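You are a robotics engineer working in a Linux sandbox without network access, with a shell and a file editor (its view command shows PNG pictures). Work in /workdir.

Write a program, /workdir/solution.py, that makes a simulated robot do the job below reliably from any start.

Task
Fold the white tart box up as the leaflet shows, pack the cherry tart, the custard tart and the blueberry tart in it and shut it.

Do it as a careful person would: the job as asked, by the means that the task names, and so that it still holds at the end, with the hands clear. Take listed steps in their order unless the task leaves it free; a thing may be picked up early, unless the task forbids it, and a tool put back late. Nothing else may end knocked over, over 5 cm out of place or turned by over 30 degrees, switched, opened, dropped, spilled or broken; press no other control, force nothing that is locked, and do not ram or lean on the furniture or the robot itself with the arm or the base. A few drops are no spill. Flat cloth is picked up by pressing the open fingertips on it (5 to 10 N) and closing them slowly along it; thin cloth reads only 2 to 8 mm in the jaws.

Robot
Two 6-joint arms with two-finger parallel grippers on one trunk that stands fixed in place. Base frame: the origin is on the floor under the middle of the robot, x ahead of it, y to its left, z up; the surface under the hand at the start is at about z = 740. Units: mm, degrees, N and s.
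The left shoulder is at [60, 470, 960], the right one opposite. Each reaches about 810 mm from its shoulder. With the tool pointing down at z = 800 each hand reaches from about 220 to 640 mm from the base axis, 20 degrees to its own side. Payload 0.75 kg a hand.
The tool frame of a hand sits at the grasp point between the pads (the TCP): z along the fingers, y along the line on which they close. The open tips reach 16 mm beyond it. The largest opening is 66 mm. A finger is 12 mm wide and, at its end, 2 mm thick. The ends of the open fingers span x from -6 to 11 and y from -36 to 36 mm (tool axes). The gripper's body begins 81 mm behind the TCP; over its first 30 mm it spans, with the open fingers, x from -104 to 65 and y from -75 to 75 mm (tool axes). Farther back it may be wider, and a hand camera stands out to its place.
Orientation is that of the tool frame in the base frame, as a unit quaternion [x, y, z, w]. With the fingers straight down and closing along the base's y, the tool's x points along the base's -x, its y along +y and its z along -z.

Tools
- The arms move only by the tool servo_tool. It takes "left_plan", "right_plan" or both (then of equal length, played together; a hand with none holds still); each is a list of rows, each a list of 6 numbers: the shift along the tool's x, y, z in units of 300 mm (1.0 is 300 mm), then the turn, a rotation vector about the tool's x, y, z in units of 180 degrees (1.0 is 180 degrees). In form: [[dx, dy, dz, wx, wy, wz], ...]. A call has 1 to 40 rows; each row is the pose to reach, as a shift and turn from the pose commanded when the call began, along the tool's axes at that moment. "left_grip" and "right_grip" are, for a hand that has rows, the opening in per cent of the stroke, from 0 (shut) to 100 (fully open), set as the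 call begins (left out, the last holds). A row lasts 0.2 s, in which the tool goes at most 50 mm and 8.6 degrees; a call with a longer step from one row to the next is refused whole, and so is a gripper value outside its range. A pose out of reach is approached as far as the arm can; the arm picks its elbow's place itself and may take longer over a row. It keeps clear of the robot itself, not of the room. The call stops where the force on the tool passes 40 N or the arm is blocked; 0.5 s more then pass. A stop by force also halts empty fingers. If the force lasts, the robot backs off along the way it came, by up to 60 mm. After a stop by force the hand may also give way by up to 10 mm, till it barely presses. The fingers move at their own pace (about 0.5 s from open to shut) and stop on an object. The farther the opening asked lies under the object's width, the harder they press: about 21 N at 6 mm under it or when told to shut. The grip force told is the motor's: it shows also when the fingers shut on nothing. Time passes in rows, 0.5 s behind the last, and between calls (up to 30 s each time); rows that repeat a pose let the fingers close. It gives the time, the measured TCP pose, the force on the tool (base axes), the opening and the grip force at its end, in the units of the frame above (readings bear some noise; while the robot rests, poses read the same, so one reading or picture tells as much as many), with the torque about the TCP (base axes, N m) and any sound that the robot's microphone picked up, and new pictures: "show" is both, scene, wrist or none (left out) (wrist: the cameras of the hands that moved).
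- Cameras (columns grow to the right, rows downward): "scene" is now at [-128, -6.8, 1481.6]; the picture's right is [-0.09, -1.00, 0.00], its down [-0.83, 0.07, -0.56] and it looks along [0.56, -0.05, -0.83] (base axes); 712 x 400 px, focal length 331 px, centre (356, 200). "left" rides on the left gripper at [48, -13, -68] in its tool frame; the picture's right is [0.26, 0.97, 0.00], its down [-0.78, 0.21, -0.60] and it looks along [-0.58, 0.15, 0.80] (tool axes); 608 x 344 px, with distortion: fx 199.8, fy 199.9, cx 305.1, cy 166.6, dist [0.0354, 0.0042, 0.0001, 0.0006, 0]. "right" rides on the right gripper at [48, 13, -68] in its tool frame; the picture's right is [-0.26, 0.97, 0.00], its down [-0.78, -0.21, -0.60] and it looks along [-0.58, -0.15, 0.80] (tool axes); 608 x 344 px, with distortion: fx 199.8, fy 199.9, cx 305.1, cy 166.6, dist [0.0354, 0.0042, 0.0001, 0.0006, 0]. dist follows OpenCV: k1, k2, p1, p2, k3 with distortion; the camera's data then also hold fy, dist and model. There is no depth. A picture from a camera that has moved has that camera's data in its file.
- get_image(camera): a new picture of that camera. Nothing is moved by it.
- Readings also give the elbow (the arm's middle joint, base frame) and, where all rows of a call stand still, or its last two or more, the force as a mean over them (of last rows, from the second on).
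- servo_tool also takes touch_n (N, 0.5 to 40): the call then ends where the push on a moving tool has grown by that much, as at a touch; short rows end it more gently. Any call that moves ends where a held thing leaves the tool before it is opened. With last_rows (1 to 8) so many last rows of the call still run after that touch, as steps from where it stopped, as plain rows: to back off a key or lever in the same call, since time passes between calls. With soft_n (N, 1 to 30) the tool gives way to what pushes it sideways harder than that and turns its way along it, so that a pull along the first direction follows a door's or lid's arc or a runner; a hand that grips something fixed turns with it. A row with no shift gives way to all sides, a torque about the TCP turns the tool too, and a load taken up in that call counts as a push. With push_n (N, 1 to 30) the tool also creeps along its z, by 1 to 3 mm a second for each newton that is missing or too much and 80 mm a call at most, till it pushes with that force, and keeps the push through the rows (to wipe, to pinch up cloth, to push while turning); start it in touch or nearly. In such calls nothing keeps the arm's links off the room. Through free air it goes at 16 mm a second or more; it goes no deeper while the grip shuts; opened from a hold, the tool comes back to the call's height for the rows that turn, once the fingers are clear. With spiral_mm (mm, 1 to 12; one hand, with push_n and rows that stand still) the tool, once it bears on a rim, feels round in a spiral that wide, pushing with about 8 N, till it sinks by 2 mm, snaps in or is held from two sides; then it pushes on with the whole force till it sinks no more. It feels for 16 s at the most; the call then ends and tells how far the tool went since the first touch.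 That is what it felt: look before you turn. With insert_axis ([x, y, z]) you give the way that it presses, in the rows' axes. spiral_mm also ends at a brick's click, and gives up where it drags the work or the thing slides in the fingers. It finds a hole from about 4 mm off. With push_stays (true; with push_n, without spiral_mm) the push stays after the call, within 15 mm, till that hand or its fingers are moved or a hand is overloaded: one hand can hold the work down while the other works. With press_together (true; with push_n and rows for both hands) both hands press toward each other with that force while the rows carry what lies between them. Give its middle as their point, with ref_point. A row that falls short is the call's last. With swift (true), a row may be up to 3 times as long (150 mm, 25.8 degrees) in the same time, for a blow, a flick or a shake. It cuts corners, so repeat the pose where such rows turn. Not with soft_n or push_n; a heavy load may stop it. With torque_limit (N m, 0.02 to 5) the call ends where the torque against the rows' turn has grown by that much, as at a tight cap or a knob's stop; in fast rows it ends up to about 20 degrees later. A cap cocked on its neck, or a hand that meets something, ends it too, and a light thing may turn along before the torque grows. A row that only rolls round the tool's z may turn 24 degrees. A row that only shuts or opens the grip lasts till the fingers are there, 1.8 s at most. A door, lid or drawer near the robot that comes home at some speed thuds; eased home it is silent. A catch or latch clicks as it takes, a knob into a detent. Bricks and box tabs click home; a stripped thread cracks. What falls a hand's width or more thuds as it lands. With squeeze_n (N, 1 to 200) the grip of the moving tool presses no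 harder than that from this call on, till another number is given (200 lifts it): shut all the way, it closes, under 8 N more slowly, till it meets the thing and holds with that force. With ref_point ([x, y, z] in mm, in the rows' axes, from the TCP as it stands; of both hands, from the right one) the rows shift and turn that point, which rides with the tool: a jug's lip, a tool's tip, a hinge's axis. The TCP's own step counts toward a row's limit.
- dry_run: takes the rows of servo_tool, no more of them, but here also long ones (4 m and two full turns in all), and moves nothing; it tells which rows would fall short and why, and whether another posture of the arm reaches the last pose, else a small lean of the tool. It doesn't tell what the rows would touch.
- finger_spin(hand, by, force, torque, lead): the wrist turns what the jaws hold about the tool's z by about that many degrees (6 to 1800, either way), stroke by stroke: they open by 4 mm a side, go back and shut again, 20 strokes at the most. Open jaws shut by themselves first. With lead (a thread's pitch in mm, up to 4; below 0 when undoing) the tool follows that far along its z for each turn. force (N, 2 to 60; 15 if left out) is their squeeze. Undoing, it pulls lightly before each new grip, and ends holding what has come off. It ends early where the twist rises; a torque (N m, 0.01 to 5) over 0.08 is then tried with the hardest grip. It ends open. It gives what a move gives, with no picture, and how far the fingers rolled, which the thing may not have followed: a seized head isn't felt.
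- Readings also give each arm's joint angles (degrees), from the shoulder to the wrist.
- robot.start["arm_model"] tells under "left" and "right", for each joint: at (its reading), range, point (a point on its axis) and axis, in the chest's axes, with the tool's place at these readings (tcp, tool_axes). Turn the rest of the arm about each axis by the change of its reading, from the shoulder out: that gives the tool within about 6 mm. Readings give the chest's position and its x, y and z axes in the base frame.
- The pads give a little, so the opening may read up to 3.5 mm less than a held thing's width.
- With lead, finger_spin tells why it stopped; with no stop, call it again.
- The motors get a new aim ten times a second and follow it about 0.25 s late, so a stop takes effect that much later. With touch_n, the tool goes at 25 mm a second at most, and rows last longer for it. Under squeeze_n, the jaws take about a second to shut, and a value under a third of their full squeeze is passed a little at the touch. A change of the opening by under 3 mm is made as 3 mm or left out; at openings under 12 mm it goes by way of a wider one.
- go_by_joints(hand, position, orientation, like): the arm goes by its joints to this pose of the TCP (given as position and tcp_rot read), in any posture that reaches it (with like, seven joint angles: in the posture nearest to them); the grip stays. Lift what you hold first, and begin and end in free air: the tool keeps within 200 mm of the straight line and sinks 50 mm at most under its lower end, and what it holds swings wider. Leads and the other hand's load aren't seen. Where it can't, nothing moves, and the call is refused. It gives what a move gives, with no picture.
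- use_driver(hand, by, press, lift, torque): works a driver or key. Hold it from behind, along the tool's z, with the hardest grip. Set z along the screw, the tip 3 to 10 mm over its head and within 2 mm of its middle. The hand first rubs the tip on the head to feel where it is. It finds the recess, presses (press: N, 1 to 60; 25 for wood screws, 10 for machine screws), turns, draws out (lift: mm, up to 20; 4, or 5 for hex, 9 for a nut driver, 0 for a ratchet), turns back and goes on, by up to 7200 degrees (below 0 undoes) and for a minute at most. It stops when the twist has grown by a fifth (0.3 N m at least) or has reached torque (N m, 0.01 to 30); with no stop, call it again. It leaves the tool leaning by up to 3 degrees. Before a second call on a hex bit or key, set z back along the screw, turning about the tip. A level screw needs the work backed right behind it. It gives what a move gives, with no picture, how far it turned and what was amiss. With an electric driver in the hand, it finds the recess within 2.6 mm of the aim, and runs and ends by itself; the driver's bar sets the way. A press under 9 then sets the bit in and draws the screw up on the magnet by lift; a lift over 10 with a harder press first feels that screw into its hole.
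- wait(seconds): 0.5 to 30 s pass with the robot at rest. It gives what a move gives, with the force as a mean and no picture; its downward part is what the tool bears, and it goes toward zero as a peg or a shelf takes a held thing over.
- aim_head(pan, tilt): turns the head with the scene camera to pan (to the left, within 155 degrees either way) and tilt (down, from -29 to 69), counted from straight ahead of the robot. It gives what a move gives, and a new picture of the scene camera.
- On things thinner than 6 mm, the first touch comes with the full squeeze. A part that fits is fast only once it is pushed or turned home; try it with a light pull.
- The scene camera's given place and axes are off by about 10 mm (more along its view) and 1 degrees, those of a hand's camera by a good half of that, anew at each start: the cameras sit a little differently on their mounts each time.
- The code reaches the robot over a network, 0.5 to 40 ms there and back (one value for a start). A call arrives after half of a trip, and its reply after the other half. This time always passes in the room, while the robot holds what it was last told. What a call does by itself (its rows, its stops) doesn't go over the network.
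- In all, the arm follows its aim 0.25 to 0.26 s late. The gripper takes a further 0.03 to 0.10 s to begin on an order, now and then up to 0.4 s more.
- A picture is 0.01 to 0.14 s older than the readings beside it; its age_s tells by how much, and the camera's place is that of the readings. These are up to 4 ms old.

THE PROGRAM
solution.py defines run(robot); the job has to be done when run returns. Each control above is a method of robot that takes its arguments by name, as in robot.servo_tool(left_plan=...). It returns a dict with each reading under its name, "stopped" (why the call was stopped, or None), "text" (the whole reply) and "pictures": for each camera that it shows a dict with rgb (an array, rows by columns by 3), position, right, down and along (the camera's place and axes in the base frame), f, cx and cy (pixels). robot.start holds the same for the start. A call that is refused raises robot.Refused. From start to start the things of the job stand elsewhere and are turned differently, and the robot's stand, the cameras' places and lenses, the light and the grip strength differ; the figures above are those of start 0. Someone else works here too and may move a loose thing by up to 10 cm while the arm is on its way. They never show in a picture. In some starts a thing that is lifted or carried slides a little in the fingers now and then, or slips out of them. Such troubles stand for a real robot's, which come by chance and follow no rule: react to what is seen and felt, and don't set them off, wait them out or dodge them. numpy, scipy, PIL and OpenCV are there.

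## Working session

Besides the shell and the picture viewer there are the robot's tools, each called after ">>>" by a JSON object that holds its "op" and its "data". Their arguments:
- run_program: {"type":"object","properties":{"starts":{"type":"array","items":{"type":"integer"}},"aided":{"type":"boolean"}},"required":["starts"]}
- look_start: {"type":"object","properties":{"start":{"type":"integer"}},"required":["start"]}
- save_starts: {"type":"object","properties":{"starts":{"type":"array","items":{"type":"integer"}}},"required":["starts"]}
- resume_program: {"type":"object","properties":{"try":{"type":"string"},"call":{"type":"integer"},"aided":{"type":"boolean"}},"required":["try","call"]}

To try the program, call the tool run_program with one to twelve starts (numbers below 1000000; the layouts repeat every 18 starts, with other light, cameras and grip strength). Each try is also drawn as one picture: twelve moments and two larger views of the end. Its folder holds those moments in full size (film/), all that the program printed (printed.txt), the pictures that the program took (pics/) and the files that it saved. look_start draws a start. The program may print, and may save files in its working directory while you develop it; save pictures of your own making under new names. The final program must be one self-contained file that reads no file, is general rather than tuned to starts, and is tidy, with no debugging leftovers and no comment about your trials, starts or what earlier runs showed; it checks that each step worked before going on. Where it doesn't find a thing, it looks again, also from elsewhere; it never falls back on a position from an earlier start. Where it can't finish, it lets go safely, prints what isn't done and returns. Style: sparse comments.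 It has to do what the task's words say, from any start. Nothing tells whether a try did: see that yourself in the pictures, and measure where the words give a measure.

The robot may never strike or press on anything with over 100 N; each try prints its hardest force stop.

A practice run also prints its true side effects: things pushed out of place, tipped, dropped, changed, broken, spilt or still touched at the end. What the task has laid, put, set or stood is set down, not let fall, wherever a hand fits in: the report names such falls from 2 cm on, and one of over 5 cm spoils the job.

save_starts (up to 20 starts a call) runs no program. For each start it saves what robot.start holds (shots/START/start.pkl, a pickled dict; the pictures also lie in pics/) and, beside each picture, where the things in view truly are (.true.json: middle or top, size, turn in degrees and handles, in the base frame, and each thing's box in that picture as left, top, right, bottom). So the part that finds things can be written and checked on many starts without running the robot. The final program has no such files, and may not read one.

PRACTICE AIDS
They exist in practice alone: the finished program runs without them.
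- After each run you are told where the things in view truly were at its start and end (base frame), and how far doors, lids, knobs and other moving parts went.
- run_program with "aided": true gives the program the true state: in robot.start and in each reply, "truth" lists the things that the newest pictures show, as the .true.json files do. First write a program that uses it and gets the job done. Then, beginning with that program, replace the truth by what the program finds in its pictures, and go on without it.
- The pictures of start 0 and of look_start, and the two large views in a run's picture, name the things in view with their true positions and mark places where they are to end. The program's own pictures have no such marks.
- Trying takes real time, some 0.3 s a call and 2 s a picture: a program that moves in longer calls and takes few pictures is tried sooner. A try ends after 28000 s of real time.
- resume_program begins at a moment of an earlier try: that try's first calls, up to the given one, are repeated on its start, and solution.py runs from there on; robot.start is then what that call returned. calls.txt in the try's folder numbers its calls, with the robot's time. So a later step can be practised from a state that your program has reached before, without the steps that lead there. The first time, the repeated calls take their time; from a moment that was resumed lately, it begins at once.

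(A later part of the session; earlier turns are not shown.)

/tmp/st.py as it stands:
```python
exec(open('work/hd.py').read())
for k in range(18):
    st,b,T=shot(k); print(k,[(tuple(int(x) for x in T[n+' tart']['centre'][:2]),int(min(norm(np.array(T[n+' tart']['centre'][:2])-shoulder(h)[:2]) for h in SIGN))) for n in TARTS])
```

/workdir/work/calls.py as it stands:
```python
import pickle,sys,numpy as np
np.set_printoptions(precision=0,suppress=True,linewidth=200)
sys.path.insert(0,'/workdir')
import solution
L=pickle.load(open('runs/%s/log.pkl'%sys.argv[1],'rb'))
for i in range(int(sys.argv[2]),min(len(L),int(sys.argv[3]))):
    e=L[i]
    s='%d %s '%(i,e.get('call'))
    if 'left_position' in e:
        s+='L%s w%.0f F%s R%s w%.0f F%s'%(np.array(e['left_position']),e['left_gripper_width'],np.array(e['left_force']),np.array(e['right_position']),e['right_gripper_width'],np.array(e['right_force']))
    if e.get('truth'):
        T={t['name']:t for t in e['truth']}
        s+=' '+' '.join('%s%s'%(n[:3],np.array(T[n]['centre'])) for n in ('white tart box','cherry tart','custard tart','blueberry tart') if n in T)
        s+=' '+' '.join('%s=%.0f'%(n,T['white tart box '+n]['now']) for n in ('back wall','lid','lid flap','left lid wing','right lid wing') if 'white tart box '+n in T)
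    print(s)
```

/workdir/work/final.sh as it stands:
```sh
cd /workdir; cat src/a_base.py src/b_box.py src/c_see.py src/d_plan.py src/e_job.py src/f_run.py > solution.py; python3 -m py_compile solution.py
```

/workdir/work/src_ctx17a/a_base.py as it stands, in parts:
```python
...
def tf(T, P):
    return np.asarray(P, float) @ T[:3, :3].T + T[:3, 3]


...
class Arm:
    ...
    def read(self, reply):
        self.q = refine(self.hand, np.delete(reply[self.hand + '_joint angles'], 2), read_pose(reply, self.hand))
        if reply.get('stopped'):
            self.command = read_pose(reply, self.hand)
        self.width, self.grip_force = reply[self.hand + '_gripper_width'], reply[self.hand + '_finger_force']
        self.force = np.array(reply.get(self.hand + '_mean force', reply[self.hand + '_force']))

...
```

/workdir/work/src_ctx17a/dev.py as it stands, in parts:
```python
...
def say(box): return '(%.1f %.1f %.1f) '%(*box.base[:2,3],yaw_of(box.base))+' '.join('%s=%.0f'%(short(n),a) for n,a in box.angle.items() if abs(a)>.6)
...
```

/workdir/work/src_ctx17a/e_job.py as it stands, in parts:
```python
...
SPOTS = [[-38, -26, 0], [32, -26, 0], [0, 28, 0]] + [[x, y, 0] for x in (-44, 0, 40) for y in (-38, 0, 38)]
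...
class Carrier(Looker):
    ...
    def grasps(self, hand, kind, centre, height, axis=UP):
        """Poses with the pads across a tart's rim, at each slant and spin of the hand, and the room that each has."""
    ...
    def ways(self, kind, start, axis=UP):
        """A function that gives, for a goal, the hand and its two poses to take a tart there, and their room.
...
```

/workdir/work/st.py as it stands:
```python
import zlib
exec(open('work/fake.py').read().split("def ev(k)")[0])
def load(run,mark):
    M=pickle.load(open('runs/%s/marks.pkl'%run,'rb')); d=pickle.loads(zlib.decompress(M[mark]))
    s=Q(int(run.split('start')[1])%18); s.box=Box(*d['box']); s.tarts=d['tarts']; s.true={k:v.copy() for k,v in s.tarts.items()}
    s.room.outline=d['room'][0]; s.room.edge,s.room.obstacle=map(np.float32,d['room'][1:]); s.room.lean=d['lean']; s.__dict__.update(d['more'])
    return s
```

```bash
cd /workdir && grep -h -E "^(fold|raise|lock|make room|pack|set the|shut|clear)|force on the tool" runs/098_*/dev.txt | cut -c1-140 | sed 's/NOTE [0-9]*//' | sort | uniq -c; grep -n -B3 -A6 "force on the tool" runs/098_start129/dev.txt runs/098_start142/dev.txt | cut -c1-190 | head -70
```

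```text
      2    stopped (left hand): the force on the tool passed its limit at 40 N 
      2    stopped in row 1 (left hand): the force on the tool passed its limit at 40 N 
      1    stopped in row 2 (left hand): the force on the tool passed its limit at 40 N 
      1 fold the far side: the left hand was stopped (stopped in row 1 (left hand): the force on the tool passed its limit at 40 N (the readings are
      1 fold the far side: the left hand was stopped (stopped in row 2 (left hand): the force on the tool passed its limit at 40 N (the readings are
      1 fold the near side: the left hand was stopped (stopped in row 1 (left hand): the force on the tool passed its limit at 40 N (the readings ar
      1 make room: the tarts are in the way
      1 pack the cherry tart: a hand finds no room for its work
      2 set the blueberry tart aside: the blueberry tart is not where it seemed to be
      1 set the cherry tart aside: a hand finds no room for its work
runs/098_start129/dev.txt-8-== 53 fold the far side t108
runs/098_start129/dev.txt-9-  drag 54 to (381 94 -107)
runs/098_start129/dev.txt-10-# 97 (390 90 -106) fs=28 ffe=0 fbe=0 err [-0.6 -0.2 -0.1] sh0.87 SAW fbe=-4/0
runs/098_start129/dev.txt:11:  NOTE 119 stopped in row 2 (left hand): the force on the tool passed its limit at 40 N 
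runs/098_start129/dev.txt-12-  anchor 119
runs/098_start129/dev.txt:13:fold the far side: the left hand was stopped (stopped in row 2 (left hand): the force on the tool passed its limit at 40 N (the readings are from after the stop)
runs/098_start129/dev.txt-14-# 125 (384 92 -107) fs=28 ffe=0 fbe=-1 err [-0.7  0.3 -0. ] sh0.95
runs/098_start129/dev.txt:15:  NOTE 139 stopped (left hand): the force on the tool passed its limit at 40 N 
runs/098_start129/dev.txt-16-  anchor 139
runs/098_start129/dev.txt:17:  NOTE 142 stopped in row 1 (left hand): the force on the tool passed its limit at 40 N 
runs/098_start129/dev.txt-18-  anchor 142
runs/098_start129/dev.txt:19:fold the far side: the left hand was stopped (stopped in row 1 (left hand): the force on the tool passed its limit at 40 N (the readings are from after the stop)
runs/098_start129/dev.txt-20-# 148 (381 93 -108) fs=92 ffe=-1 fbe=-34 err [-1.   0.2  0.2] sh0.93
runs/098_start129/dev.txt-21-  slide 149 to (435 20 -70)
runs/098_start129/dev.txt-22-  survey 162 (434.0 20.5 -69.9) fs=89 ffe=-33 fbe=-33
runs/098_start129/dev.txt-23-== 201 fold the near side t441
runs/098_start129/dev.txt-24-# 228 (433 22 -70) ns=14 nfe=0 nbe=0 err [ 0.1 -0.5 -0.1] sh0.87
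runs/098_start129/dev.txt-25-# 254 (435 23 -70) ns=42 nfe=0 nbe=0 err [-0.5 -0.9 -0.2] sh0.87
--
runs/098_start142/dev.txt-27-== 309 fold the near side t619
runs/098_start142/dev.txt-28-# 336 (431 38 -70) ns=13 nfe=0 nbe=0 err [ 2.5 -0.1 -0.4] sh0.69
runs/098_start142/dev.txt-29-# 364 (437 40 -70) ns=42 nfe=0 nbe=0 err [ 2.5 -0.2 -0.5] sh0.74
runs/098_start142/dev.txt:30:  NOTE 383 stopped (left hand): the force on the tool passed its limit at 40 N 
runs/098_start142/dev.txt-31-  anchor 383
runs/098_start142/dev.txt:32:  NOTE 389 stopped in row 1 (left hand): the force on the tool passed its limit at 40 N 
runs/098_start142/dev.txt-33-  anchor 389
runs/098_start142/dev.txt-34-  NOTE 390 stopped (left hand): the held thing left the tool
runs/098_start142/dev.txt:35:fold the near side: the left hand was stopped (stopped in row 1 (left hand): the force on the tool passed its limit at 40 N (the readings are from after the stop
runs/098_start142/dev.txt-36-# 395 (455 45 -71) ns=42 nfe=-29 nbe=-29 err [ 1.8  0.1 -0.2] sh0.87
runs/098_start142/dev.txt-37-== 395 raise the inner wall t775
runs/098_start142/dev.txt-38-  tarts off 396 {'bl': array([6., 4.]), 'cu': array([8., 3.]), 'ch': array([6., 2.])}
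runs/098_start142/dev.txt-39-  slide 396 to (435 0 -70)
runs/098_start142/dev.txt-40-  NOTE 434 stopped in row 2 (right hand): the held thing left the tool
runs/098_start142/dev.txt-41-  anchor 434
```

```bash
cd /workdir && for d in runs/097_*; do echo -n "$d: "; sed -n '/== .* lock the front/,/raise the back wall t/p' $d/dev.txt | grep -E "slide" | tr '\n' ' '; echo; done; sed -n '/== .* pack/,$p' runs/098_start129/dev.txt | cut -c1-170; grep -B6 -A6 "not where" runs/098_*/dev.txt | cut -c1-200 | head -40
```

```text
runs/097_start126: 
runs/097_start131: 
runs/097_start133:   slide 568 to (435 -15 -76) 
runs/097_start135:   slide 499 to (435 -15 -76) 
runs/097_start136: 
runs/097_start137: 
runs/097_start139: 
runs/097_start140: 
runs/097_start141: 
runs/097_start142:   slide 502 to (435 0 -82) 
runs/097_start143: 
runs/097_start145: 
== 641 pack t1707
pack the cherry tart: a hand finds no room for its work
# 648 (435 -0 -82) err [-1.3 -0.8 -0.4] sh0.82
set the cherry tart aside: a hand finds no room for its work
make room: the tarts are in the way
  carry 656 cherry right [ 322. -350.] -> [403.  33.] slants [24, 24]
  carry 679 custard right [ 370. -312.] -> [413. -37.] slants [8, 8]
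  carry 704 blueberry right [ 547. -368.] -> [462.   2.] slants [16, 16]
== 718 shut the lid t1911
# 735 (435 -1 -82) lid=58 fla=58 err [-0.2 -0.1  0. ] sh0.69
    738 tipped d(-0 0 -0.0) fw=91 l F[-0. -1.  1.] m[-2.  4.  0.] w54/0 r F[ 1. -2.  1.] m[ 1. -1.  2.] w40/0
    749 tucked d(1 0 -0.2) fw=91 l F[-0. -0. -1.] m[-0.  1.  1.] w54/0 r F[-2.  2. -0.] m[-4. -1.  1.] w56/1
# 750 (435 -2 -82) lid=86 fla=92 err [-0.6 -0.9  0.1] sh0.72
# 764 (435 -2 -82) bac=88 lid=86 fla=85 nw=90 fw=91 err [-1.  -1.4 -0.3] sh0.86
The box is folded, packed and shut.
calls 764 real 2040
runs/098_start144/dev.txt-# 173 (400 260 -23) fs=94 ffe=-36 fbe=-36 err [ 3.8 -8.2 -0.9] sh0.78
runs/098_start144/dev.txt-  tarts off 177 {'cu': array([  0., -10.]), 'ch': array([ 2., -7.]), 'bl': array([ 2., -9.])}
runs/098_start144/dev.txt-  carry 186 custard right [518. -66.] -> [ 590. -190.] slants [8, 8]
runs/098_start144/dev.txt-  tarts off 201 {'ch': array([ 2., -7.]), 'bl': array([ 2., -9.]), 'cu': array([-6., -9.])}
runs/098_start144/dev.txt-  carry 208 cherry right [354.  34.] -> [ 525. -260.] slants [8, 8]
runs/098_start144/dev.txt-  tarts off 223 {'bl': array([ 2., -9.]), 'cu': array([-6., -9.]), 'ch': array([-5., -6.])}
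runs/098_start144/dev.txt:set the blueberry tart aside: the blueberry tart is not where it seemed to be
runs/098_start144/dev.txt-  tarts off 256 {'bl': array([ 2., -9.]), 'cu': array([-6., -9.]), 'ch': array([-5., -6.])}
runs/098_start144/dev.txt:set the blueberry tart aside: the blueberry tart is not where it seemed to be
runs/098_start144/dev.txt-  tarts off 290 {'bl': array([ 2., -9.]), 'cu': array([-6., -9.]), 'ch': array([-5., -6.])}
runs/098_start144/dev.txt-  carry 298 blueberry right [536.  56.] -> [ 590. -255.] slants [42, 33]
runs/098_start144/dev.txt-  tarts off 314 {'cu': array([-6., -9.]), 'ch': array([-5., -6.]), 'bl': array([ -3., -10.])}
runs/098_start144/dev.txt-  slide 314 to (435 20 -70)
runs/098_start144/dev.txt-# 317 (400 260 -23) err [ 5.5 -8.6 -1. ] sh0.78
runs/098_start144/dev.txt-# 326 (435 31 -69) err [ 0.4 -8.5 -0.9] sh0.81
```

```bash
cd /workdir && cat work/k7.py | head -20; cat > work/m5.py <<'E'
exec(open('work/st.py').read())
s=load('098_start129',641); print(s.tarts, say(s.box) if 'say' in globals() else '')
s.tarts['cherry']=np.array([322.,-350])
for alone in (False,True):
  for d in ((0,0),(2,2),(-2,2),(2,-2),(-2,-2)):
    c=np.array([322.,-350])+d; s.tarts['cherry']=c
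    if alone: s.tarts.pop('custard',None)
    g=s.grasps('right','cherry',c,13)
    goal=tf(s.box.base,SPOTS[0])[:2]
    print(alone,d,[round(r) for _,r in g],[round(r) for _,r in s.grasps('right','cherry',goal,16)],round(s.ways('cherry',c)(goal)[1]))
E
OMP_NUM_THREADS=1 python work/m5.py; python work/calls.py 098_start129 640 657 | cut -c1-200
```

```text
exec(open('work/st.py').read())
s=load('094_start136',644); s.tarts={}; s.room.obstacle=s.room.obstacle*0+500; s.room.edge=s.room.edge*0+500
A=dict(s.box.angle); s.alone=True
for P in [(395,-30,-82),(415,-30,-82),(415,-15,-82),(435,-15,-88),(435,-15,-82),(435,-15,-76),(435,20,-82),(435,20,-70),(435,60,-76),(455,-15,-82),(455,20,-76)]:
    out=[]
    for n in ('far wing','near wing'):
        s.box=Box(flat_pose(*P),{**A,'back':40,'lid':7,'flap':35 if n[0]=='f' else 0,'far wing':90*(n[0]=='n')})
        for sl in (10,15,20,25,30):
            TWISTS['wing']=([(sl,38,36)],200,156,12,90.)
            out.append('%4d'%s.twisting_grasp('left',n)[1])
        out.append('|')
    s.box.angle.update({'flap':-4,'near wing':90,'back':38}); out.append('%4d'%s.twisting_grasp('left','flap')[1])
    s.box.angle.update({'flap':58,'back':35}); out.append('lid %4d'%min(s.lid_rooms()))
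    print('%18s'%str(P),*out)
failed [] of 18 carries 5.111111111111111
{'cherry': array([ 267.5, -273.5]), 'custard': array([ 368.5, -310. ]), 'blueberry': array([ 545. , -368.5])} (434.8 1.8 -81.7) fro=90 top=81 inn=98 bac=33 lid=11 fla=60 ns=90 nw=88 nfe=90 nbe=90 fs=90 fw=90 ffe=90 fbe=89
False (0, 0) [5, 11, 11, 10, 3, 14, 8, 8, 4, 4] [-13, -12, -6, -4, 0, 0, 1, -15, -17, -35] -4
False (2, 2) [6, 12, 11, 11, 2, 16, 11, 10, -1, 4] [-13, -12, -6, -4, 0, 0, 1, -15, -17, -35] -4
False (-2, 2) [4, 11, 10, 10, 3, 12, 7, 7, 2, 3] [-13, -12, -6, -4, 0, 0, 1, -15, -17, -35] -4
False (2, -2) [5, 12, 11, 10, 2, 15, 9, 10, 7, 4] [-13, -12, -6, -4, 0, 0, 1, -15, -17, -35] -4
False (-2, -2) [3, 10, 10, 9, 3, 12, 5, 6, 9, 2] [-13, -12, -6, -4, 0, 0, 1, -15, -17, -35] -4
True (0, 0) [5, 11, 11, 10, 3, 14, 8, 8, 21, 4] [-13, -12, -6, -4, 0, 0, 1, -15, -17, -35] -4
True (2, 2) [6, 12, 11, 11, 2, 16, 11, 10, 21, 4] [-13, -12, -6, -4, 0, 0, 1, -15, -17, -35] -4
True (-2, 2) [4, 11, 10, 10, 3, 12, 7, 7, 21, 3] [-13, -12, -6, -4, 0, 0, 1, -15, -17, -35] -4
True (2, -2) [5, 12, 11, 10, 2, 15, 9, 10, 21, 4] [-13, -12, -6, -4, 0, 0, 1, -15, -17, -35] -4
True (-2, -2) [3, 10, 10, 9, 3, 12, 5, 6, 21, 2] [-13, -12, -6, -4, 0, 0, 1, -15, -17, -35] -4
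640 servo_tool L[303.1 437.1 967.3] w66 F[-0.1  0.  -0.5] R[446.6 -58.  862.1] w0 F[-0.1 -0.3  0.3] whi[435.   0. 741.] che[ 267. -274.  751.] cus[ 369. -310.  751.] blu[ 545. -369.  751.] back wall=3
641 servo_tool L[303.2 437.1 967.6] w66 F[-0.4 -0.2 -1. ] R[ 299.6 -431.7  968.4] w66 F[-0.1  0.1 -0.6] whi[435.   0. 741.] che[ 267. -274.  751.] cus[ 369. -310.  751.] blu[ 545. -369.  751.] back wa
642 get_image  whi[435.   0. 741.] che[ 267. -274.  751.] cus[ 369. -310.  751.] blu[ 545. -369.  751.] back wall=34 lid=10 lid flap=58 left lid wing=90 right lid wing=91
643 servo_tool L[303.2 437.1 967.7] w66 F[-0.6  0.1 -0.2] R[ 300.1 -432.5  966.8] w66 F[ 0.5 -0.1 -0.8] whi[435.   0. 741.] che[ 267. -274.  751.] cus[ 369. -310.  751.] blu[ 545. -369.  751.] back wa
644 servo_tool L[303.3 437.1 967.9] w66 F[-0.7 -0.7  0.1] R[ 276.1 -267.5  838.1] w66 F[ 0.2 -0.7 -0.2] whi[435.   0. 741.] che[ 302. -323.  751.] cus[ 369. -310.  751.] blu[ 545. -369.  751.] back wa
645 get_image  whi[435.   0. 741.] che[ 302. -323.  751.] cus[ 369. -310.  751.] blu[ 545. -369.  751.] back wall=34 lid=10 lid flap=58 left lid wing=90 right lid wing=91
646 servo_tool L[303.3 437.4 968. ] w66 F[-0.1 -0.1 -0.2] R[ 275.3 -266.7  861.6] w66 F[ 0.1  0.8 -0.1] whi[435.   0. 741.] che[ 320. -348.  751.] cus[ 369. -310.  751.] blu[ 545. -369.  751.] back wa
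647 servo_tool L[303.3 437.4 968. ] w66 F[0.7 0.3 0.1] R[ 301.1 -431.8  969.1] w66 F[ 0.6 -0.1  1. ] whi[435.   0. 741.] che[ 320. -348.  751.] cus[ 369. -310.  751.] blu[ 545. -369.  751.] back wall=
648 get_image  whi[435.   0. 741.] che[ 320. -348.  751.] cus[ 369. -310.  751.] blu[ 545. -369.  751.] back wall=34 lid=10 lid flap=58 left lid wing=90 right lid wing=91
649 get_image  whi[435.   0. 741.] che[ 320. -348.  751.] cus[ 369. -310.  751.] blu[ 545. -369.  751.] back wall=34 lid=10 lid flap=58 left lid wing=90 right lid wing=91
650 get_image  whi[435.   0. 741.] che[ 320. -348.  751.] cus[ 369. -310.  751.] blu[ 545. -369.  751.] back wall=34 lid=10 lid flap=58 left lid wing=90 right lid wing=91
651 servo_tool L[303.3 437.4 968.2] w66 F[ 0.1 -0.4 -0.6] R[ 298.6 -431.8  966. ] w66 F[ 0.4 -0.5 -0.8] whi[435.   0. 741.] che[ 320. -348.  751.] cus[ 369. -310.  751.] blu[ 545. -369.  751.] back wa
652 servo_tool L[303.3 437.5 968.2] w66 F[-0.2 -0.6  0. ] R[ 318.8 -358.   829.8] w66 F[ 1.6  0.5 -0.8] whi[435.   0. 741.] che[ 320. -348.  751.] cus[ 369. -310.  751.] blu[ 545. -369.  751.] back wa
653 get_image  whi[435.   0. 741.] che[ 320. -348.  751.] cus[ 369. -310.  751.] blu[ 545. -369.  751.] back wall=34 lid=10 lid flap=58 left lid wing=90 right lid wing=91
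654 servo_tool L[303.3 437.5 968.2] w66 F[ 0.5 -0.3 -0.2] R[ 318.9 -363.2  785.4] w66 F[-0.7 -0.4 -0.5] whi[435.   0. 741.] che[ 320. -348.  751.] cus[ 369. -310.  751.] blu[ 545. -369.  751.] back wa
655 servo_tool L[303.3 437.5 968.2] w66 F[-0.5 -0.9 -1. ] R[ 321.3 -362.1  787.6] w66 F[-1.   0.5  1.1] whi[435.   0. 741.] che[ 320. -348.  751.] cus[ 369. -310.  751.] blu[ 545. -369.  751.] back wa
656 get_image  whi[435.   0. 741.] che[ 320. -348.  751.] cus[ 369. -310.  751.] blu[ 545. -369.  751.] back wall=34 lid=10 lid flap=58 left lid wing=90 right lid wing=91
```

```bash
cd /workdir && cat work/ends.py; python work/ends.py 098
```

```text
import sys, cv2, glob, numpy as np, re
ims=[]
for d in sorted(glob.glob('runs/%s_*'%sys.argv[1]), key=lambda d:int(re.findall(r'\d+$',d)[0])):
    ps=sorted(glob.glob(d+'/pics/*_scene.png'), key=lambda p:int(p.split('/')[-1].split('_')[0]))
    # last scene picture, and the last one before the lid was tipped
    lefts=sorted(glob.glob(d+'/pics/*.png'), key=lambda p:int(p.split('/')[-1].split('_')[0]))
    im=cv2.imread(ps[-1])[110:270,270:470]
    im=cv2.resize(im,(375,300),interpolation=cv2.INTER_CUBIC)
    cv2.putText(im,d.split('_')[-1],(5,18),0,.6,(0,255,255),2)
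    ims.append(im)
while len(ims)%4: ims.append(np.zeros_like(ims[0]))
cv2.imwrite('/tmp/ends.png',np.vstack([np.hstack(ims[i:i+4]) for i in range(0,len(ims),4)]))
```

View /tmp/ends.png

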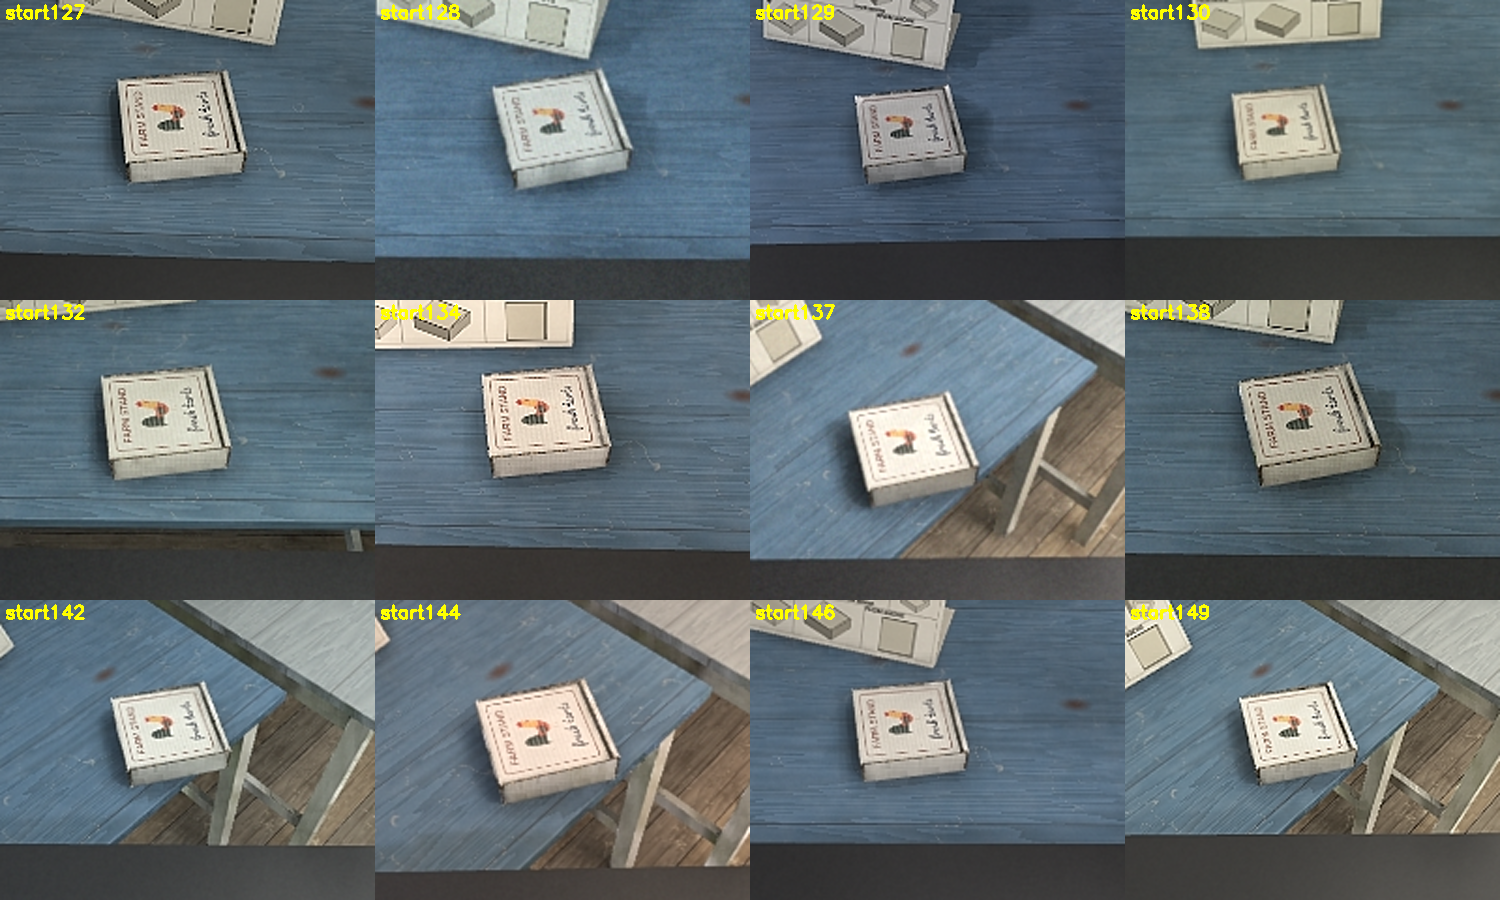

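```bash
cd /workdir && bash work/final.sh && awk 'length>120' solution.py; wc -l solution.py; cp solution.py work/final_v5.py; python -m pyflakes solution.py 2>&1 | head; sed -n 1,30p solution.py; tail -6 solution.py; grep -n -E "truth|open\(|pickle" solution.py
```

```text
2211 solution.py
python3.13: No module named pyflakes
from contextlib import suppress
from functools import partial
from itertools import islice, product

import cv2
import numpy as np
from scipy.ndimage import map_coordinates
from scipy.optimize import least_squares
from scipy.spatial.transform import Rotation

rad, deg, norm = np.radians, np.degrees, np.linalg.norm
TABLE = 740.
SIGN = {'left': -1, 'right': 1}
OTHER = {'left': 'right', 'right': 'left'}
TIP = np.array([2.5, 0, 15.5])


class Failed(Exception):
    pass


class Stopped(Failed):
    pass


class NoRoom(Failed):
    pass


# ---------------------------------------------------------------- poses
                return
        print('The box is folded, packed and shut.')


def run(robot):
    Job(robot).do()
```

>>> {"op": "run_program", "data": {"starts": [150,151,152,153,154,155,156,157,158,159,160,161]}}

```text
start 150: the program ran to its end; ended at 1388 s after 768 calls; force stops 0; side effects: none; picture: runs/099_start150/film.png
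truly, at the start (base frame, mm): white tart box middle [398.0, 47.0, 741.0], turned 12.0 degrees; cherry tart middle [324.0, -234.0, 751.0], turned 120.0 degrees; white tart box inside top [398.0, 49.0, 743.0], turned 12.0 degrees; custard tart middle [427.0, -218.0, 751.0], turned 20.0 degrees; blueberry tart middle [676.0, -257.0, 751.0], turned 104.0 degrees; white tart box left side middle [290.0, 24.0, 741.0], turned to -0.0 degrees (shut 90.0, open 0.0); white tart box back wall middle [374.0, 160.0, 741.0], turned to -0.0 degrees (shut 90.0, open 0.0); white tart box left back ear middle [266.0, 136.0, 741.0], turned to 0.0 degrees (shut 90.0, open 0.0); white tart box inner wall middle [435.0, -124.0, 741.0], turned to -0.0 degrees (shut 90.0, open 0.0); white tart box front wall middle [423.0, -66.0, 741.0], turned to -0.0 degrees (shut 90.0, open 0.0); white tart box left front ear middle [314.0, -89.0, 741.0], turned to -0.0 degrees (shut 90.0, open 0.0); white tart box right side middle [507.0, 70.0, 741.0], turned to -0.0 degrees (shut 90.0, open 0.0); white tart box wall top middle [429.0, -95.0, 741.0], turned to -0.0 degrees (shut 90.0, open 0.0); white tart box right back ear middle [482.0, 183.0, 741.0], turned to 0.0 degrees (shut 90.0, open 0.0); white tart box right front ear middle [531.0, -42.0, 741.0], turned to -0.0 degrees (shut 90.0, open 0.0); white tart box lid middle [351.0, 268.0, 741.0], turned to -0.0 degrees (shut 90.0, open 0.0)
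truly, at the end (base frame, mm): white tart box middle [439.0, -15.0, 741.0], turned 8.0 degrees; white tart box wall top middle [452.0, -100.0, 795.0], turned to 80.3 degrees (shut 90.0, open 0.0); white tart box front wall middle [452.0, -103.0, 768.0], turned to 89.6 degrees (shut 90.0, open 0.0); white tart box inner wall middle [451.0, -96.0, 769.0], turned to 98.8 degrees (shut 90.0, open 0.0); white tart box back wall middle [426.0, 74.0, 768.0], turned to 87.8 degrees (shut 90.0, open 0.0)
truly, parts that move: white tart box left side turns from 90 (shut) to 0 (open) degrees: -0 at the start, -0 to 156.9 on the way, 89.9 at the end; white tart box back wall turns from 90 (shut) to 0 (open) degrees: -0 at the start, -1 to 90.5 on the way, 87.8 at the end; white tart box left back ear turns from 90 (shut) to 0 (open) degrees: 0 at the start, -65.4 to 150 on the way, 90.1 at the end; white tart box inner wall turns from 90 (shut) to 0 (open) degrees: -0 at the start, -0.1 to 107.8 on the way, 98.8 at the end; white tart box front wall turns from 90 (shut) to 0 (open) degrees: -0 at the start, -0.1 to 90.5 on the way, 89.6 at the end; white tart box left front ear turns from 90 (shut) to 0 (open) degrees: -0 at the start, -65.4 to 149.3 on the way, 89.6 at the end; white tart box right side turns from 90 (shut) to 0 (open) degrees: -0 at the start, -0 to 159.3 on the way, 90.4 at the end; white tart box wall top turns from 90 (shut) to 0 (open) degrees: -0 at the start, -0.5 to 97.5 on the way, 80.3 at the end
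The box is folded, packed and shut.

start 151: the program ran to its end; ended at 1608 s after 892 calls; force stops 0; side effects: none; picture: runs/099_start151/film.png
truly, at the start (base frame, mm): white tart box middle [409.0, 273.0, 741.0], turned 44.0 degrees; cherry tart middle [339.0, -10.0, 751.0], turned -8.0 degrees; white tart box inside top [408.0, 275.0, 743.0], turned 44.0 degrees; custard tart middle [513.0, -42.0, 751.0], turned 33.0 degrees; blueberry tart middle [605.0, 80.0, 751.0], turned 79.0 degrees; white tart box back wall middle [328.0, 356.0, 741.0], turned to -0.0 degrees (shut 90.0, open 0.0); white tart box right side middle [488.0, 351.0, 741.0], turned to -0.0 degrees (shut 90.0, open 0.0); white tart box left side middle [330.0, 196.0, 741.0], turned to -0.0 degrees (shut 90.0, open 0.0); white tart box front wall middle [491.0, 191.0, 741.0], turned to -0.0 degrees (shut 90.0, open 0.0); white tart box right back ear middle [408.0, 433.0, 741.0], turned to 0.0 degrees (shut 90.0, open 0.0); white tart box left back ear middle [250.0, 278.0, 741.0], turned to 0.0 degrees (shut 90.0, open 0.0); white tart box wall top middle [511.0, 169.0, 741.0], turned to -0.0 degrees (shut 90.0, open 0.0); white tart box right front ear middle [569.0, 269.0, 741.0], turned to -0.0 degrees (shut 90.0, open 0.0); white tart box left front ear middle [411.0, 114.0, 741.0], turned to -0.0 degrees (shut 90.0, open 0.0); leaflet middle [591.0, 480.0, 873.0], turned -38.0 degrees; white tart box inner wall middle [532.0, 148.0, 741.0], turned to -0.0 degrees (shut 90.0, open 0.0)
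truly, at the end (base frame, mm): white tart box middle [432.0, -17.0, 741.0], turned 14.0 degrees; leaflet middle [591.0, 480.0, 873.0], turned -38.0 degrees; white tart box wall top middle [453.0, -100.0, 795.0], turned to 80.8 degrees (shut 90.0, open 0.0); white tart box front wall middle [454.0, -103.0, 768.0], turned to 89.5 degrees (shut 90.0, open 0.0); white tart box inner wall middle [452.0, -96.0, 769.0], turned to 98.4 degrees (shut 90.0, open 0.0); white tart box back wall middle [410.0, 71.0, 768.0], turned to 87.8 degrees (shut 90.0, open 0.0)
truly, parts that move: white tart box back wall turns from 90 (shut) to 0 (open) degrees: -0 at the start, -1.5 to 90.5 on the way, 87.8 at the end; white tart box right side turns from 90 (shut) to 0 (open) degrees: -0 at the start, -0 to 158.9 on the way, 90.1 at the end; white tart box left side turns from 90 (shut) to 0 (open) degrees: -0 at the start, -0 to 157.3 on the way, 90.2 at the end; white tart box front wall turns from 90 (shut) to 0 (open) degrees: -0 at the start, -0.1 to 90.6 on the way, 89.5 at the end; white tart box right back ear turns from 90 (shut) to 0 (open) degrees: 0 at the start, -71.7 to 152.8 on the way, 90.9 at the end; white tart box left back ear turns from 90 (shut) to 0 (open) degrees: 0 at the start, -66.5 to 151.5 on the way, 90.2 at the end; white tart box wall top turns from 90 (shut) to 0 (open) degrees: -0 at the start, -1.3 to 97.7 on the way, 80.8 at the end; white tart box right front ear turns from 90 (shut) to 0 (open) degrees: -0 at the start, -71.8 to 149.2 on the way, 89.6 at the end
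The box is folded, packed and shut.

start 152: the program ran to its end; ended at 1503 s after 850 calls; force stops 4, the hardest at 40 N; side effects: none; picture: runs/099_start152/film.png
truly, at the start (base frame, mm): white tart box middle [397.0, 5.0, 741.0], turned -4.0 degrees; cherry tart middle [278.0, -252.0, 751.0], turned 103.0 degrees; white tart box inside top [397.0, 6.0, 743.0], turned -4.0 degrees; custard tart middle [487.0, -296.0, 751.0], turned 114.0 degrees; blueberry tart middle [589.0, -265.0, 751.0], turned 117.0 degrees; white tart box left side middle [286.0, 12.0, 741.0], turned to -0.0 degrees (shut 90.0, open 0.0); white tart box left back ear middle [294.0, 127.0, 741.0], turned to 0.0 degrees (shut 90.0, open 0.0); white tart box left front ear middle [279.0, -103.0, 741.0], turned to -0.0 degrees (shut 90.0, open 0.0); white tart box back wall middle [404.0, 120.0, 741.0], turned to -0.0 degrees (shut 90.0, open 0.0); white tart box inner wall middle [385.0, -170.0, 741.0], turned to -0.0 degrees (shut 90.0, open 0.0); white tart box front wall middle [389.0, -111.0, 741.0], turned to -0.0 degrees (shut 90.0, open 0.0); white tart box wall top middle [387.0, -141.0, 741.0], turned to -0.0 degrees (shut 90.0, open 0.0); white tart box left lid wing middle [312.0, 240.0, 741.0], turned to 0.0 degrees (shut 90.0, open 0.0); white tart box right side middle [507.0, -3.0, 741.0], turned to -0.0 degrees (shut 90.0, open 0.0); white tart box lid middle [411.0, 230.0, 741.0], turned to 0.0 degrees (shut 90.0, open 0.0); white tart box right back ear middle [514.0, 112.0, 741.0], turned to 0.0 degrees (shut 90.0, open 0.0)
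truly, at the end (base frame, mm): white tart box middle [435.0, -17.0, 741.0], turned 8.0 degrees; white tart box wall top middle [447.0, -102.0, 795.0], turned to 81.6 degrees (shut 90.0, open 0.0); white tart box front wall middle [447.0, -105.0, 768.0], turned to 89.5 degrees (shut 90.0, open 0.0); white tart box inner wall middle [446.0, -98.0, 769.0], turned to 97.5 degrees (shut 90.0, open 0.0); white tart box back wall middle [423.0, 72.0, 768.0], turned to 87.8 degrees (shut 90.0, open 0.0)
truly, parts that move: white tart box left side turns from 90 (shut) to 0 (open) degrees: -0 at the start, -0 to 157.3 on the way, 89.6 at the end; white tart box left back ear turns from 90 (shut) to 0 (open) degrees: 0 at the start, -66.8 to 151.9 on the way, 90.4 at the end; white tart box left front ear turns from 90 (shut) to 0 (open) degrees: -0 at the start, -66.9 to 149.8 on the way, 89.6 at the end; white tart box back wall turns from 90 (shut) to 0 (open) degrees: -0 at the start, -0.8 to 90.5 on the way, 87.8 at the end; white tart box inner wall turns from 90 (shut) to 0 (open) degrees: -0 at the start, -0 to 100.6 on the way, 97.5 at the end; white tart box front wall turns from 90 (shut) to 0 (open) degrees: -0 at the start, -0.2 to 90.5 on the way, 89.5 at the end; white tart box wall top turns from 90 (shut) to 0 (open) degrees: -0 at the start, -0 to 97.3 on the way, 81.6 at the end; white tart box left lid wing turns from 90 (shut) to 0 (open) degrees: 0 at the start, 0 to 153.6 on the way, 90.9 at the end
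fold the far side: the left hand was stopped (stopped in row 7 (left hand): the force on the tool passed its limit at 40 N (the readings are from after the stop); the commanded pose is now the measured one)
fold the far side: the left hand was stopped (stopped in row 5 (left hand): the force on the tool passed its limit at 40 N (the readings are from after the stop); the commanded pose is now the measured one)
clear the hands: the left hand was stopped (stopped in row 2 (left hand): the force on the tool passed its limit at 40 N (the readings are from after the stop); the commanded pose is now the measured one)
The box is folded, packed and shut.

start 153: the program ran to its end; ended at 1412 s after 787 calls; force stops 0; side effects: none; picture: runs/099_start153/film.png
truly, at the start (base frame, mm): white tart box middle [331.0, 216.0, 741.0], turned 52.0 degrees; cherry tart middle [510.0, -100.0, 751.0], turned 136.0 degrees; white tart box inside top [330.0, 217.0, 743.0], turned 52.0 degrees; custard tart middle [456.0, -14.0, 751.0], turned 125.0 degrees; blueberry tart middle [616.0, 189.0, 751.0], turned -122.0 degrees; white tart box right side middle [399.0, 303.0, 741.0], turned to -0.0 degrees (shut 90.0, open 0.0); white tart box right back ear middle [308.0, 374.0, 741.0], turned to 0.0 degrees (shut 90.0, open 0.0); white tart box right front ear middle [490.0, 233.0, 741.0], turned to -0.0 degrees (shut 90.0, open 0.0); white tart box back wall middle [239.0, 287.0, 741.0], turned to -0.0 degrees (shut 90.0, open 0.0); white tart box front wall middle [422.0, 145.0, 741.0], turned to -0.0 degrees (shut 90.0, open 0.0); white tart box wall top middle [446.0, 127.0, 741.0], turned to -0.0 degrees (shut 90.0, open 0.0); white tart box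 left side middle [263.0, 128.0, 741.0], turned to -0.0 degrees (shut 90.0, open 0.0); white tart box inner wall middle [469.0, 109.0, 741.0], turned to -0.0 degrees (shut 90.0, open 0.0); leaflet middle [509.0, 516.0, 873.0], turned -46.0 degrees; white tart box left front ear middle [354.0, 58.0, 741.0], turned to -0.0 degrees (shut 90.0, open 0.0); white tart box right lid wing middle [211.0, 436.0, 741.0], turned to 0.0 degrees (shut 90.0, open 0.0)
truly, at the end (base frame, mm): white tart box middle [428.0, -38.0, 741.0], turned 13.0 degrees; leaflet middle [509.0, 516.0, 873.0], turned -46.0 degrees; white tart box wall top middle [447.0, -122.0, 795.0], turned to 80.6 degrees (shut 90.0, open 0.0); white tart box front wall middle [448.0, -125.0, 768.0], turned to 89.5 degrees (shut 90.0, open 0.0); white tart box inner wall middle [446.0, -118.0, 769.0], turned to 98.5 degrees (shut 90.0, open 0.0); white tart box left side middle [346.0, -56.0, 768.0], turned to 89.8 degrees (shut 90.0, open 0.0); white tart box back wall middle [408.0, 50.0, 768.0], turned to 87.8 degrees (shut 90.0, open 0.0)
truly, parts that move: white tart box right side turns from 90 (shut) to 0 (open) degrees: -0 at the start, -0 to 158.8 on the way, 90.2 at the end; white tart box right back ear turns from 90 (shut) to 0 (open) degrees: 0 at the start, -71.4 to 149.7 on the way, 90.1 at the end; white tart box right front ear turns from 90 (shut) to 0 (open) degrees: -0 at the start, -71.5 to 149.9 on the way, 89.6 at the end; white tart box back wall turns from 90 (shut) to 0 (open) degrees: -0 at the start, -1.2 to 90.5 on the way, 87.8 at the end; white tart box front wall turns from 90 (shut) to 0 (open) degrees: -0 at the start, -0.1 to 90.7 on the way, 89.5 at the end; white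 tart box wall top turns from 90 (shut) to 0 (open) degrees: -0 at the start, -0 to 97.6 on the way, 80.6 at the end; white tart box left side turns from 90 (shut) to 0 (open) degrees: -0 at the start, -0 to 157.4 on the way, 89.8 at the end; white tart box inner wall turns from 90 (shut) to 0 (open) degrees: -0 at the start, -0.2 to 109.6 on the way, 98.5 at the end
The box is folded, packed and shut.

start 154: the program ran to its end; ended at 1386 s after 771 calls; force stops 0; side effects: none; picture: runs/099_start154/film.png
truly, at the start (base frame, mm): white tart box middle [427.0, 34.0, 741.0], turned 1.0 degrees; cherry tart middle [333.0, -248.0, 751.0], turned -47.0 degrees; white tart box inside top [427.0, 36.0, 743.0], turned 1.0 degrees; custard tart middle [454.0, -297.0, 751.0], turned -66.0 degrees; blueberry tart middle [640.0, -253.0, 751.0], turned 46.0 degrees; white tart box left side middle [316.0, 32.0, 741.0], turned to -0.0 degrees (shut 90.0, open 0.0); white tart box left back ear middle [315.0, 148.0, 741.0], turned to 0.0 degrees (shut 90.0, open 0.0); white tart box back wall middle [426.0, 150.0, 741.0], turned to -0.0 degrees (shut 90.0, open 0.0); white tart box left front ear middle [318.0, -83.0, 741.0], turned to -0.0 degrees (shut 90.0, open 0.0); white tart box front wall middle [429.0, -82.0, 741.0], turned to -0.0 degrees (shut 90.0, open 0.0); white tart box right side middle [538.0, 36.0, 741.0], turned to -0.0 degrees (shut 90.0, open 0.0); white tart box left lid wing middle [324.0, 262.0, 741.0], turned to 0.0 degrees (shut 90.0, open 0.0); white tart box wall top middle [429.0, -112.0, 741.0], turned to -0.0 degrees (shut 90.0, open 0.0); white tart box right back ear middle [536.0, 151.0, 741.0], turned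 to 0.0 degrees (shut 90.0, open 0.0); white tart box lid middle [424.0, 260.0, 741.0], turned to 0.0 degrees (shut 90.0, open 0.0); white tart box inner wall middle [430.0, -141.0, 741.0], turned to -0.0 degrees (shut 90.0, open 0.0)
truly, at the end (base frame, mm): white tart box wall top middle [450.0, -88.0, 795.0], turned to 87.8 degrees (shut 90.0, open 0.0); white tart box back wall middle [425.0, 86.0, 768.0], turned to 87.8 degrees (shut 90.0, open 0.0); white tart box front wall middle [451.0, -91.0, 768.0], turned to 89.5 degrees (shut 90.0, open 0.0); white tart box inner wall middle [450.0, -84.0, 769.0], turned to 91.4 degrees (shut 90.0, open 0.0)
truly, parts that move: white tart box left side turns from 90 (shut) to 0 (open) degrees: -0 at the start, -0 to 157 on the way, 89.6 at the end; white tart box left back ear turns from 90 (shut) to 0 (open) degrees: 0 at the start, -65.6 to 149.3 on the way, 90.1 at the end; white tart box back wall turns from 90 (shut) to 0 (open) degrees: -0 at the start, -2.1 to 90.5 on the way, 87.8 at the end; white tart box left front ear turns from 90 (shut) to 0 (open) degrees: -0 at the start, -65.7 to 149.6 on the way, 89.6 at the end; white tart box front wall turns from 90 (shut) to 0 (open) degrees: -0 at the start, -0.1 to 90.5 on the way, 89.5 at the end; white tart box right side turns from 90 (shut) to 0 (open) degrees: -0 at the start, -0 to 158.3 on the way, 90.5 at the end; white tart box left lid wing turns from 90 (shut) to 0 (open) degrees: 0 at the start, -0.5 to 152.1 on the way, 90 at the end; white tart box wall top turns from 90 (shut) to 0 (open) degrees: -0 at the start, -0.4 to 97.7 on the way, 87.8 at the end
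The box is folded, packed and shut.

start 155: the program ran to its end; ended at 1483 s after 823 calls; force stops 2, the hardest at 44 N; side effects: none; picture: runs/099_start155/film.png
truly, at the start (base frame, mm): white tart box middle [302.0, 188.0, 741.0], turned 64.0 degrees; cherry tart middle [466.0, -59.0, 751.0], turned -46.0 degrees; white tart box inside top [300.0, 189.0, 743.0], turned 64.0 degrees; custard tart middle [563.0, -215.0, 751.0], turned -103.0 degrees; blueberry tart middle [591.0, 178.0, 751.0], turned -136.0 degrees; white tart box left front ear middle [357.0, 39.0, 741.0], turned to -0.0 degrees (shut 90.0, open 0.0); white tart box front wall middle [406.0, 138.0, 741.0], turned to -0.0 degrees (shut 90.0, open 0.0); white tart box right side middle [350.0, 288.0, 741.0], turned to -0.0 degrees (shut 90.0, open 0.0); white tart box right front ear middle [454.0, 237.0, 741.0], turned to -0.0 degrees (shut 90.0, open 0.0); white tart box wall top middle [433.0, 125.0, 741.0], turned to -0.0 degrees (shut 90.0, open 0.0); white tart box inner wall middle [460.0, 112.0, 741.0], turned to -0.0 degrees (shut 90.0, open 0.0); white tart box left side middle [254.0, 88.0, 741.0], turned to -0.0 degrees (shut 90.0, open 0.0); white tart box back wall middle [198.0, 238.0, 741.0], turned to -0.0 degrees (shut 90.0, open 0.0); white tart box right back ear middle [246.0, 338.0, 741.0], turned to 0.0 degrees (shut 90.0, open 0.0); leaflet middle [630.0, 384.0, 873.0], turned -44.0 degrees
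truly, at the end (base frame, mm): white tart box middle [414.0, -15.0, 741.0], turned 13.0 degrees; leaflet middle [630.0, 384.0, 873.0], turned -44.0 degrees; white tart box wall top middle [433.0, -98.0, 795.0], turned to 84.1 degrees (shut 90.0, open 0.0); white tart box front wall middle [434.0, -102.0, 768.0], turned to 89.5 degrees (shut 90.0, open 0.0); white tart box inner wall middle [432.0, -95.0, 769.0], turned to 95.0 degrees (shut 90.0, open 0.0); white tart box back wall middle [394.0, 73.0, 768.0], turned to 87.8 degrees (shut 90.0, open 0.0)
truly, parts that move: white tart box left front ear turns from 90 (shut) to 0 (open) degrees: -0 at the start, -68.8 to 149.7 on the way, 89.6 at the end; white tart box front wall turns from 90 (shut) to 0 (open) degrees: -0 at the start, -0.1 to 90.9 on the way, 89.5 at the end; white tart box right side turns from 90 (shut) to 0 (open) degrees: -0 at the start, -0 to 157.9 on the way, 90.3 at the end; white tart box right front ear turns from 90 (shut) to 0 (open) degrees: -0 at the start, -68.8 to 149.9 on the way, 90.1 at the end; white tart box wall top turns from 90 (shut) to 0 (open) degrees: -0 at the start, -0.4 to 97.6 on the way, 84.1 at the end; white tart box inner wall turns from 90 (shut) to 0 (open) degrees: -0 at the start, -0 to 109.6 on the way, 95 at the end; white tart box left side turns from 90 (shut) to 0 (open) degrees: -0 at the start, -0 to 158 on the way, 90.7 at the end; white tart box back wall turns from 90 (shut) to 0 (open) degrees: -0 at the start, -1.7 to 90.5 on the way, 87.8 at the end
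fold the far side: the left hand was stopped (stopped in row 4 (left hand): the force on the tool passed its limit at 44 N (the readings are from after the stop); the commanded pose is now the measured one)
fold the near side: the left hand was stopped (stopped in row 4 (left hand): the force on the tool passed its limit at 40 N (the readings are from after the stop); the commanded pose is now the measured one)
The box is folded, packed and shut.

start 156: the program ran to its end; ended at 1429 s after 805 calls; force stops 1, the hardest at 46 N; side effects: none; picture: runs/099_start156/film.png
truly, at the start (base frame, mm): white tart box middle [417.0, -8.0, 741.0], turned -3.0 degrees; cherry tart middle [585.0, -252.0, 751.0], turned 57.0 degrees; white tart box inside top [417.0, -6.0, 743.0], turned -3.0 degrees; custard tart middle [325.0, -323.0, 751.0], turned -54.0 degrees; blueberry tart middle [498.0, -298.0, 751.0], turned -8.0 degrees; white tart box left side middle [307.0, -2.0, 741.0], turned to -0.0 degrees (shut 90.0, open 0.0); white tart box left front ear middle [301.0, -117.0, 741.0], turned to -0.0 degrees (shut 90.0, open 0.0); white tart box left back ear middle [313.0, 113.0, 741.0], turned to 0.0 degrees (shut 90.0, open 0.0); white tart box front wall middle [412.0, -123.0, 741.0], turned to -0.0 degrees (shut 90.0, open 0.0); white tart box back wall middle [423.0, 108.0, 741.0], turned to -0.0 degrees (shut 90.0, open 0.0); white tart box wall top middle [410.0, -153.0, 741.0], turned to -0.0 degrees (shut 90.0, open 0.0); white tart box inner wall middle [409.0, -182.0, 741.0], turned to -0.0 degrees (shut 90.0, open 0.0); white tart box left lid wing middle [329.0, 227.0, 741.0], turned to 0.0 degrees (shut 90.0, open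 0.0); white tart box right side middle [528.0, -13.0, 741.0], turned to -0.0 degrees (shut 90.0, open 0.0); white tart box lid middle [428.0, 218.0, 741.0], turned to 0.0 degrees (shut 90.0, open 0.0); white tart box right front ear middle [522.0, -128.0, 741.0], turned to -0.0 degrees (shut 90.0, open 0.0)
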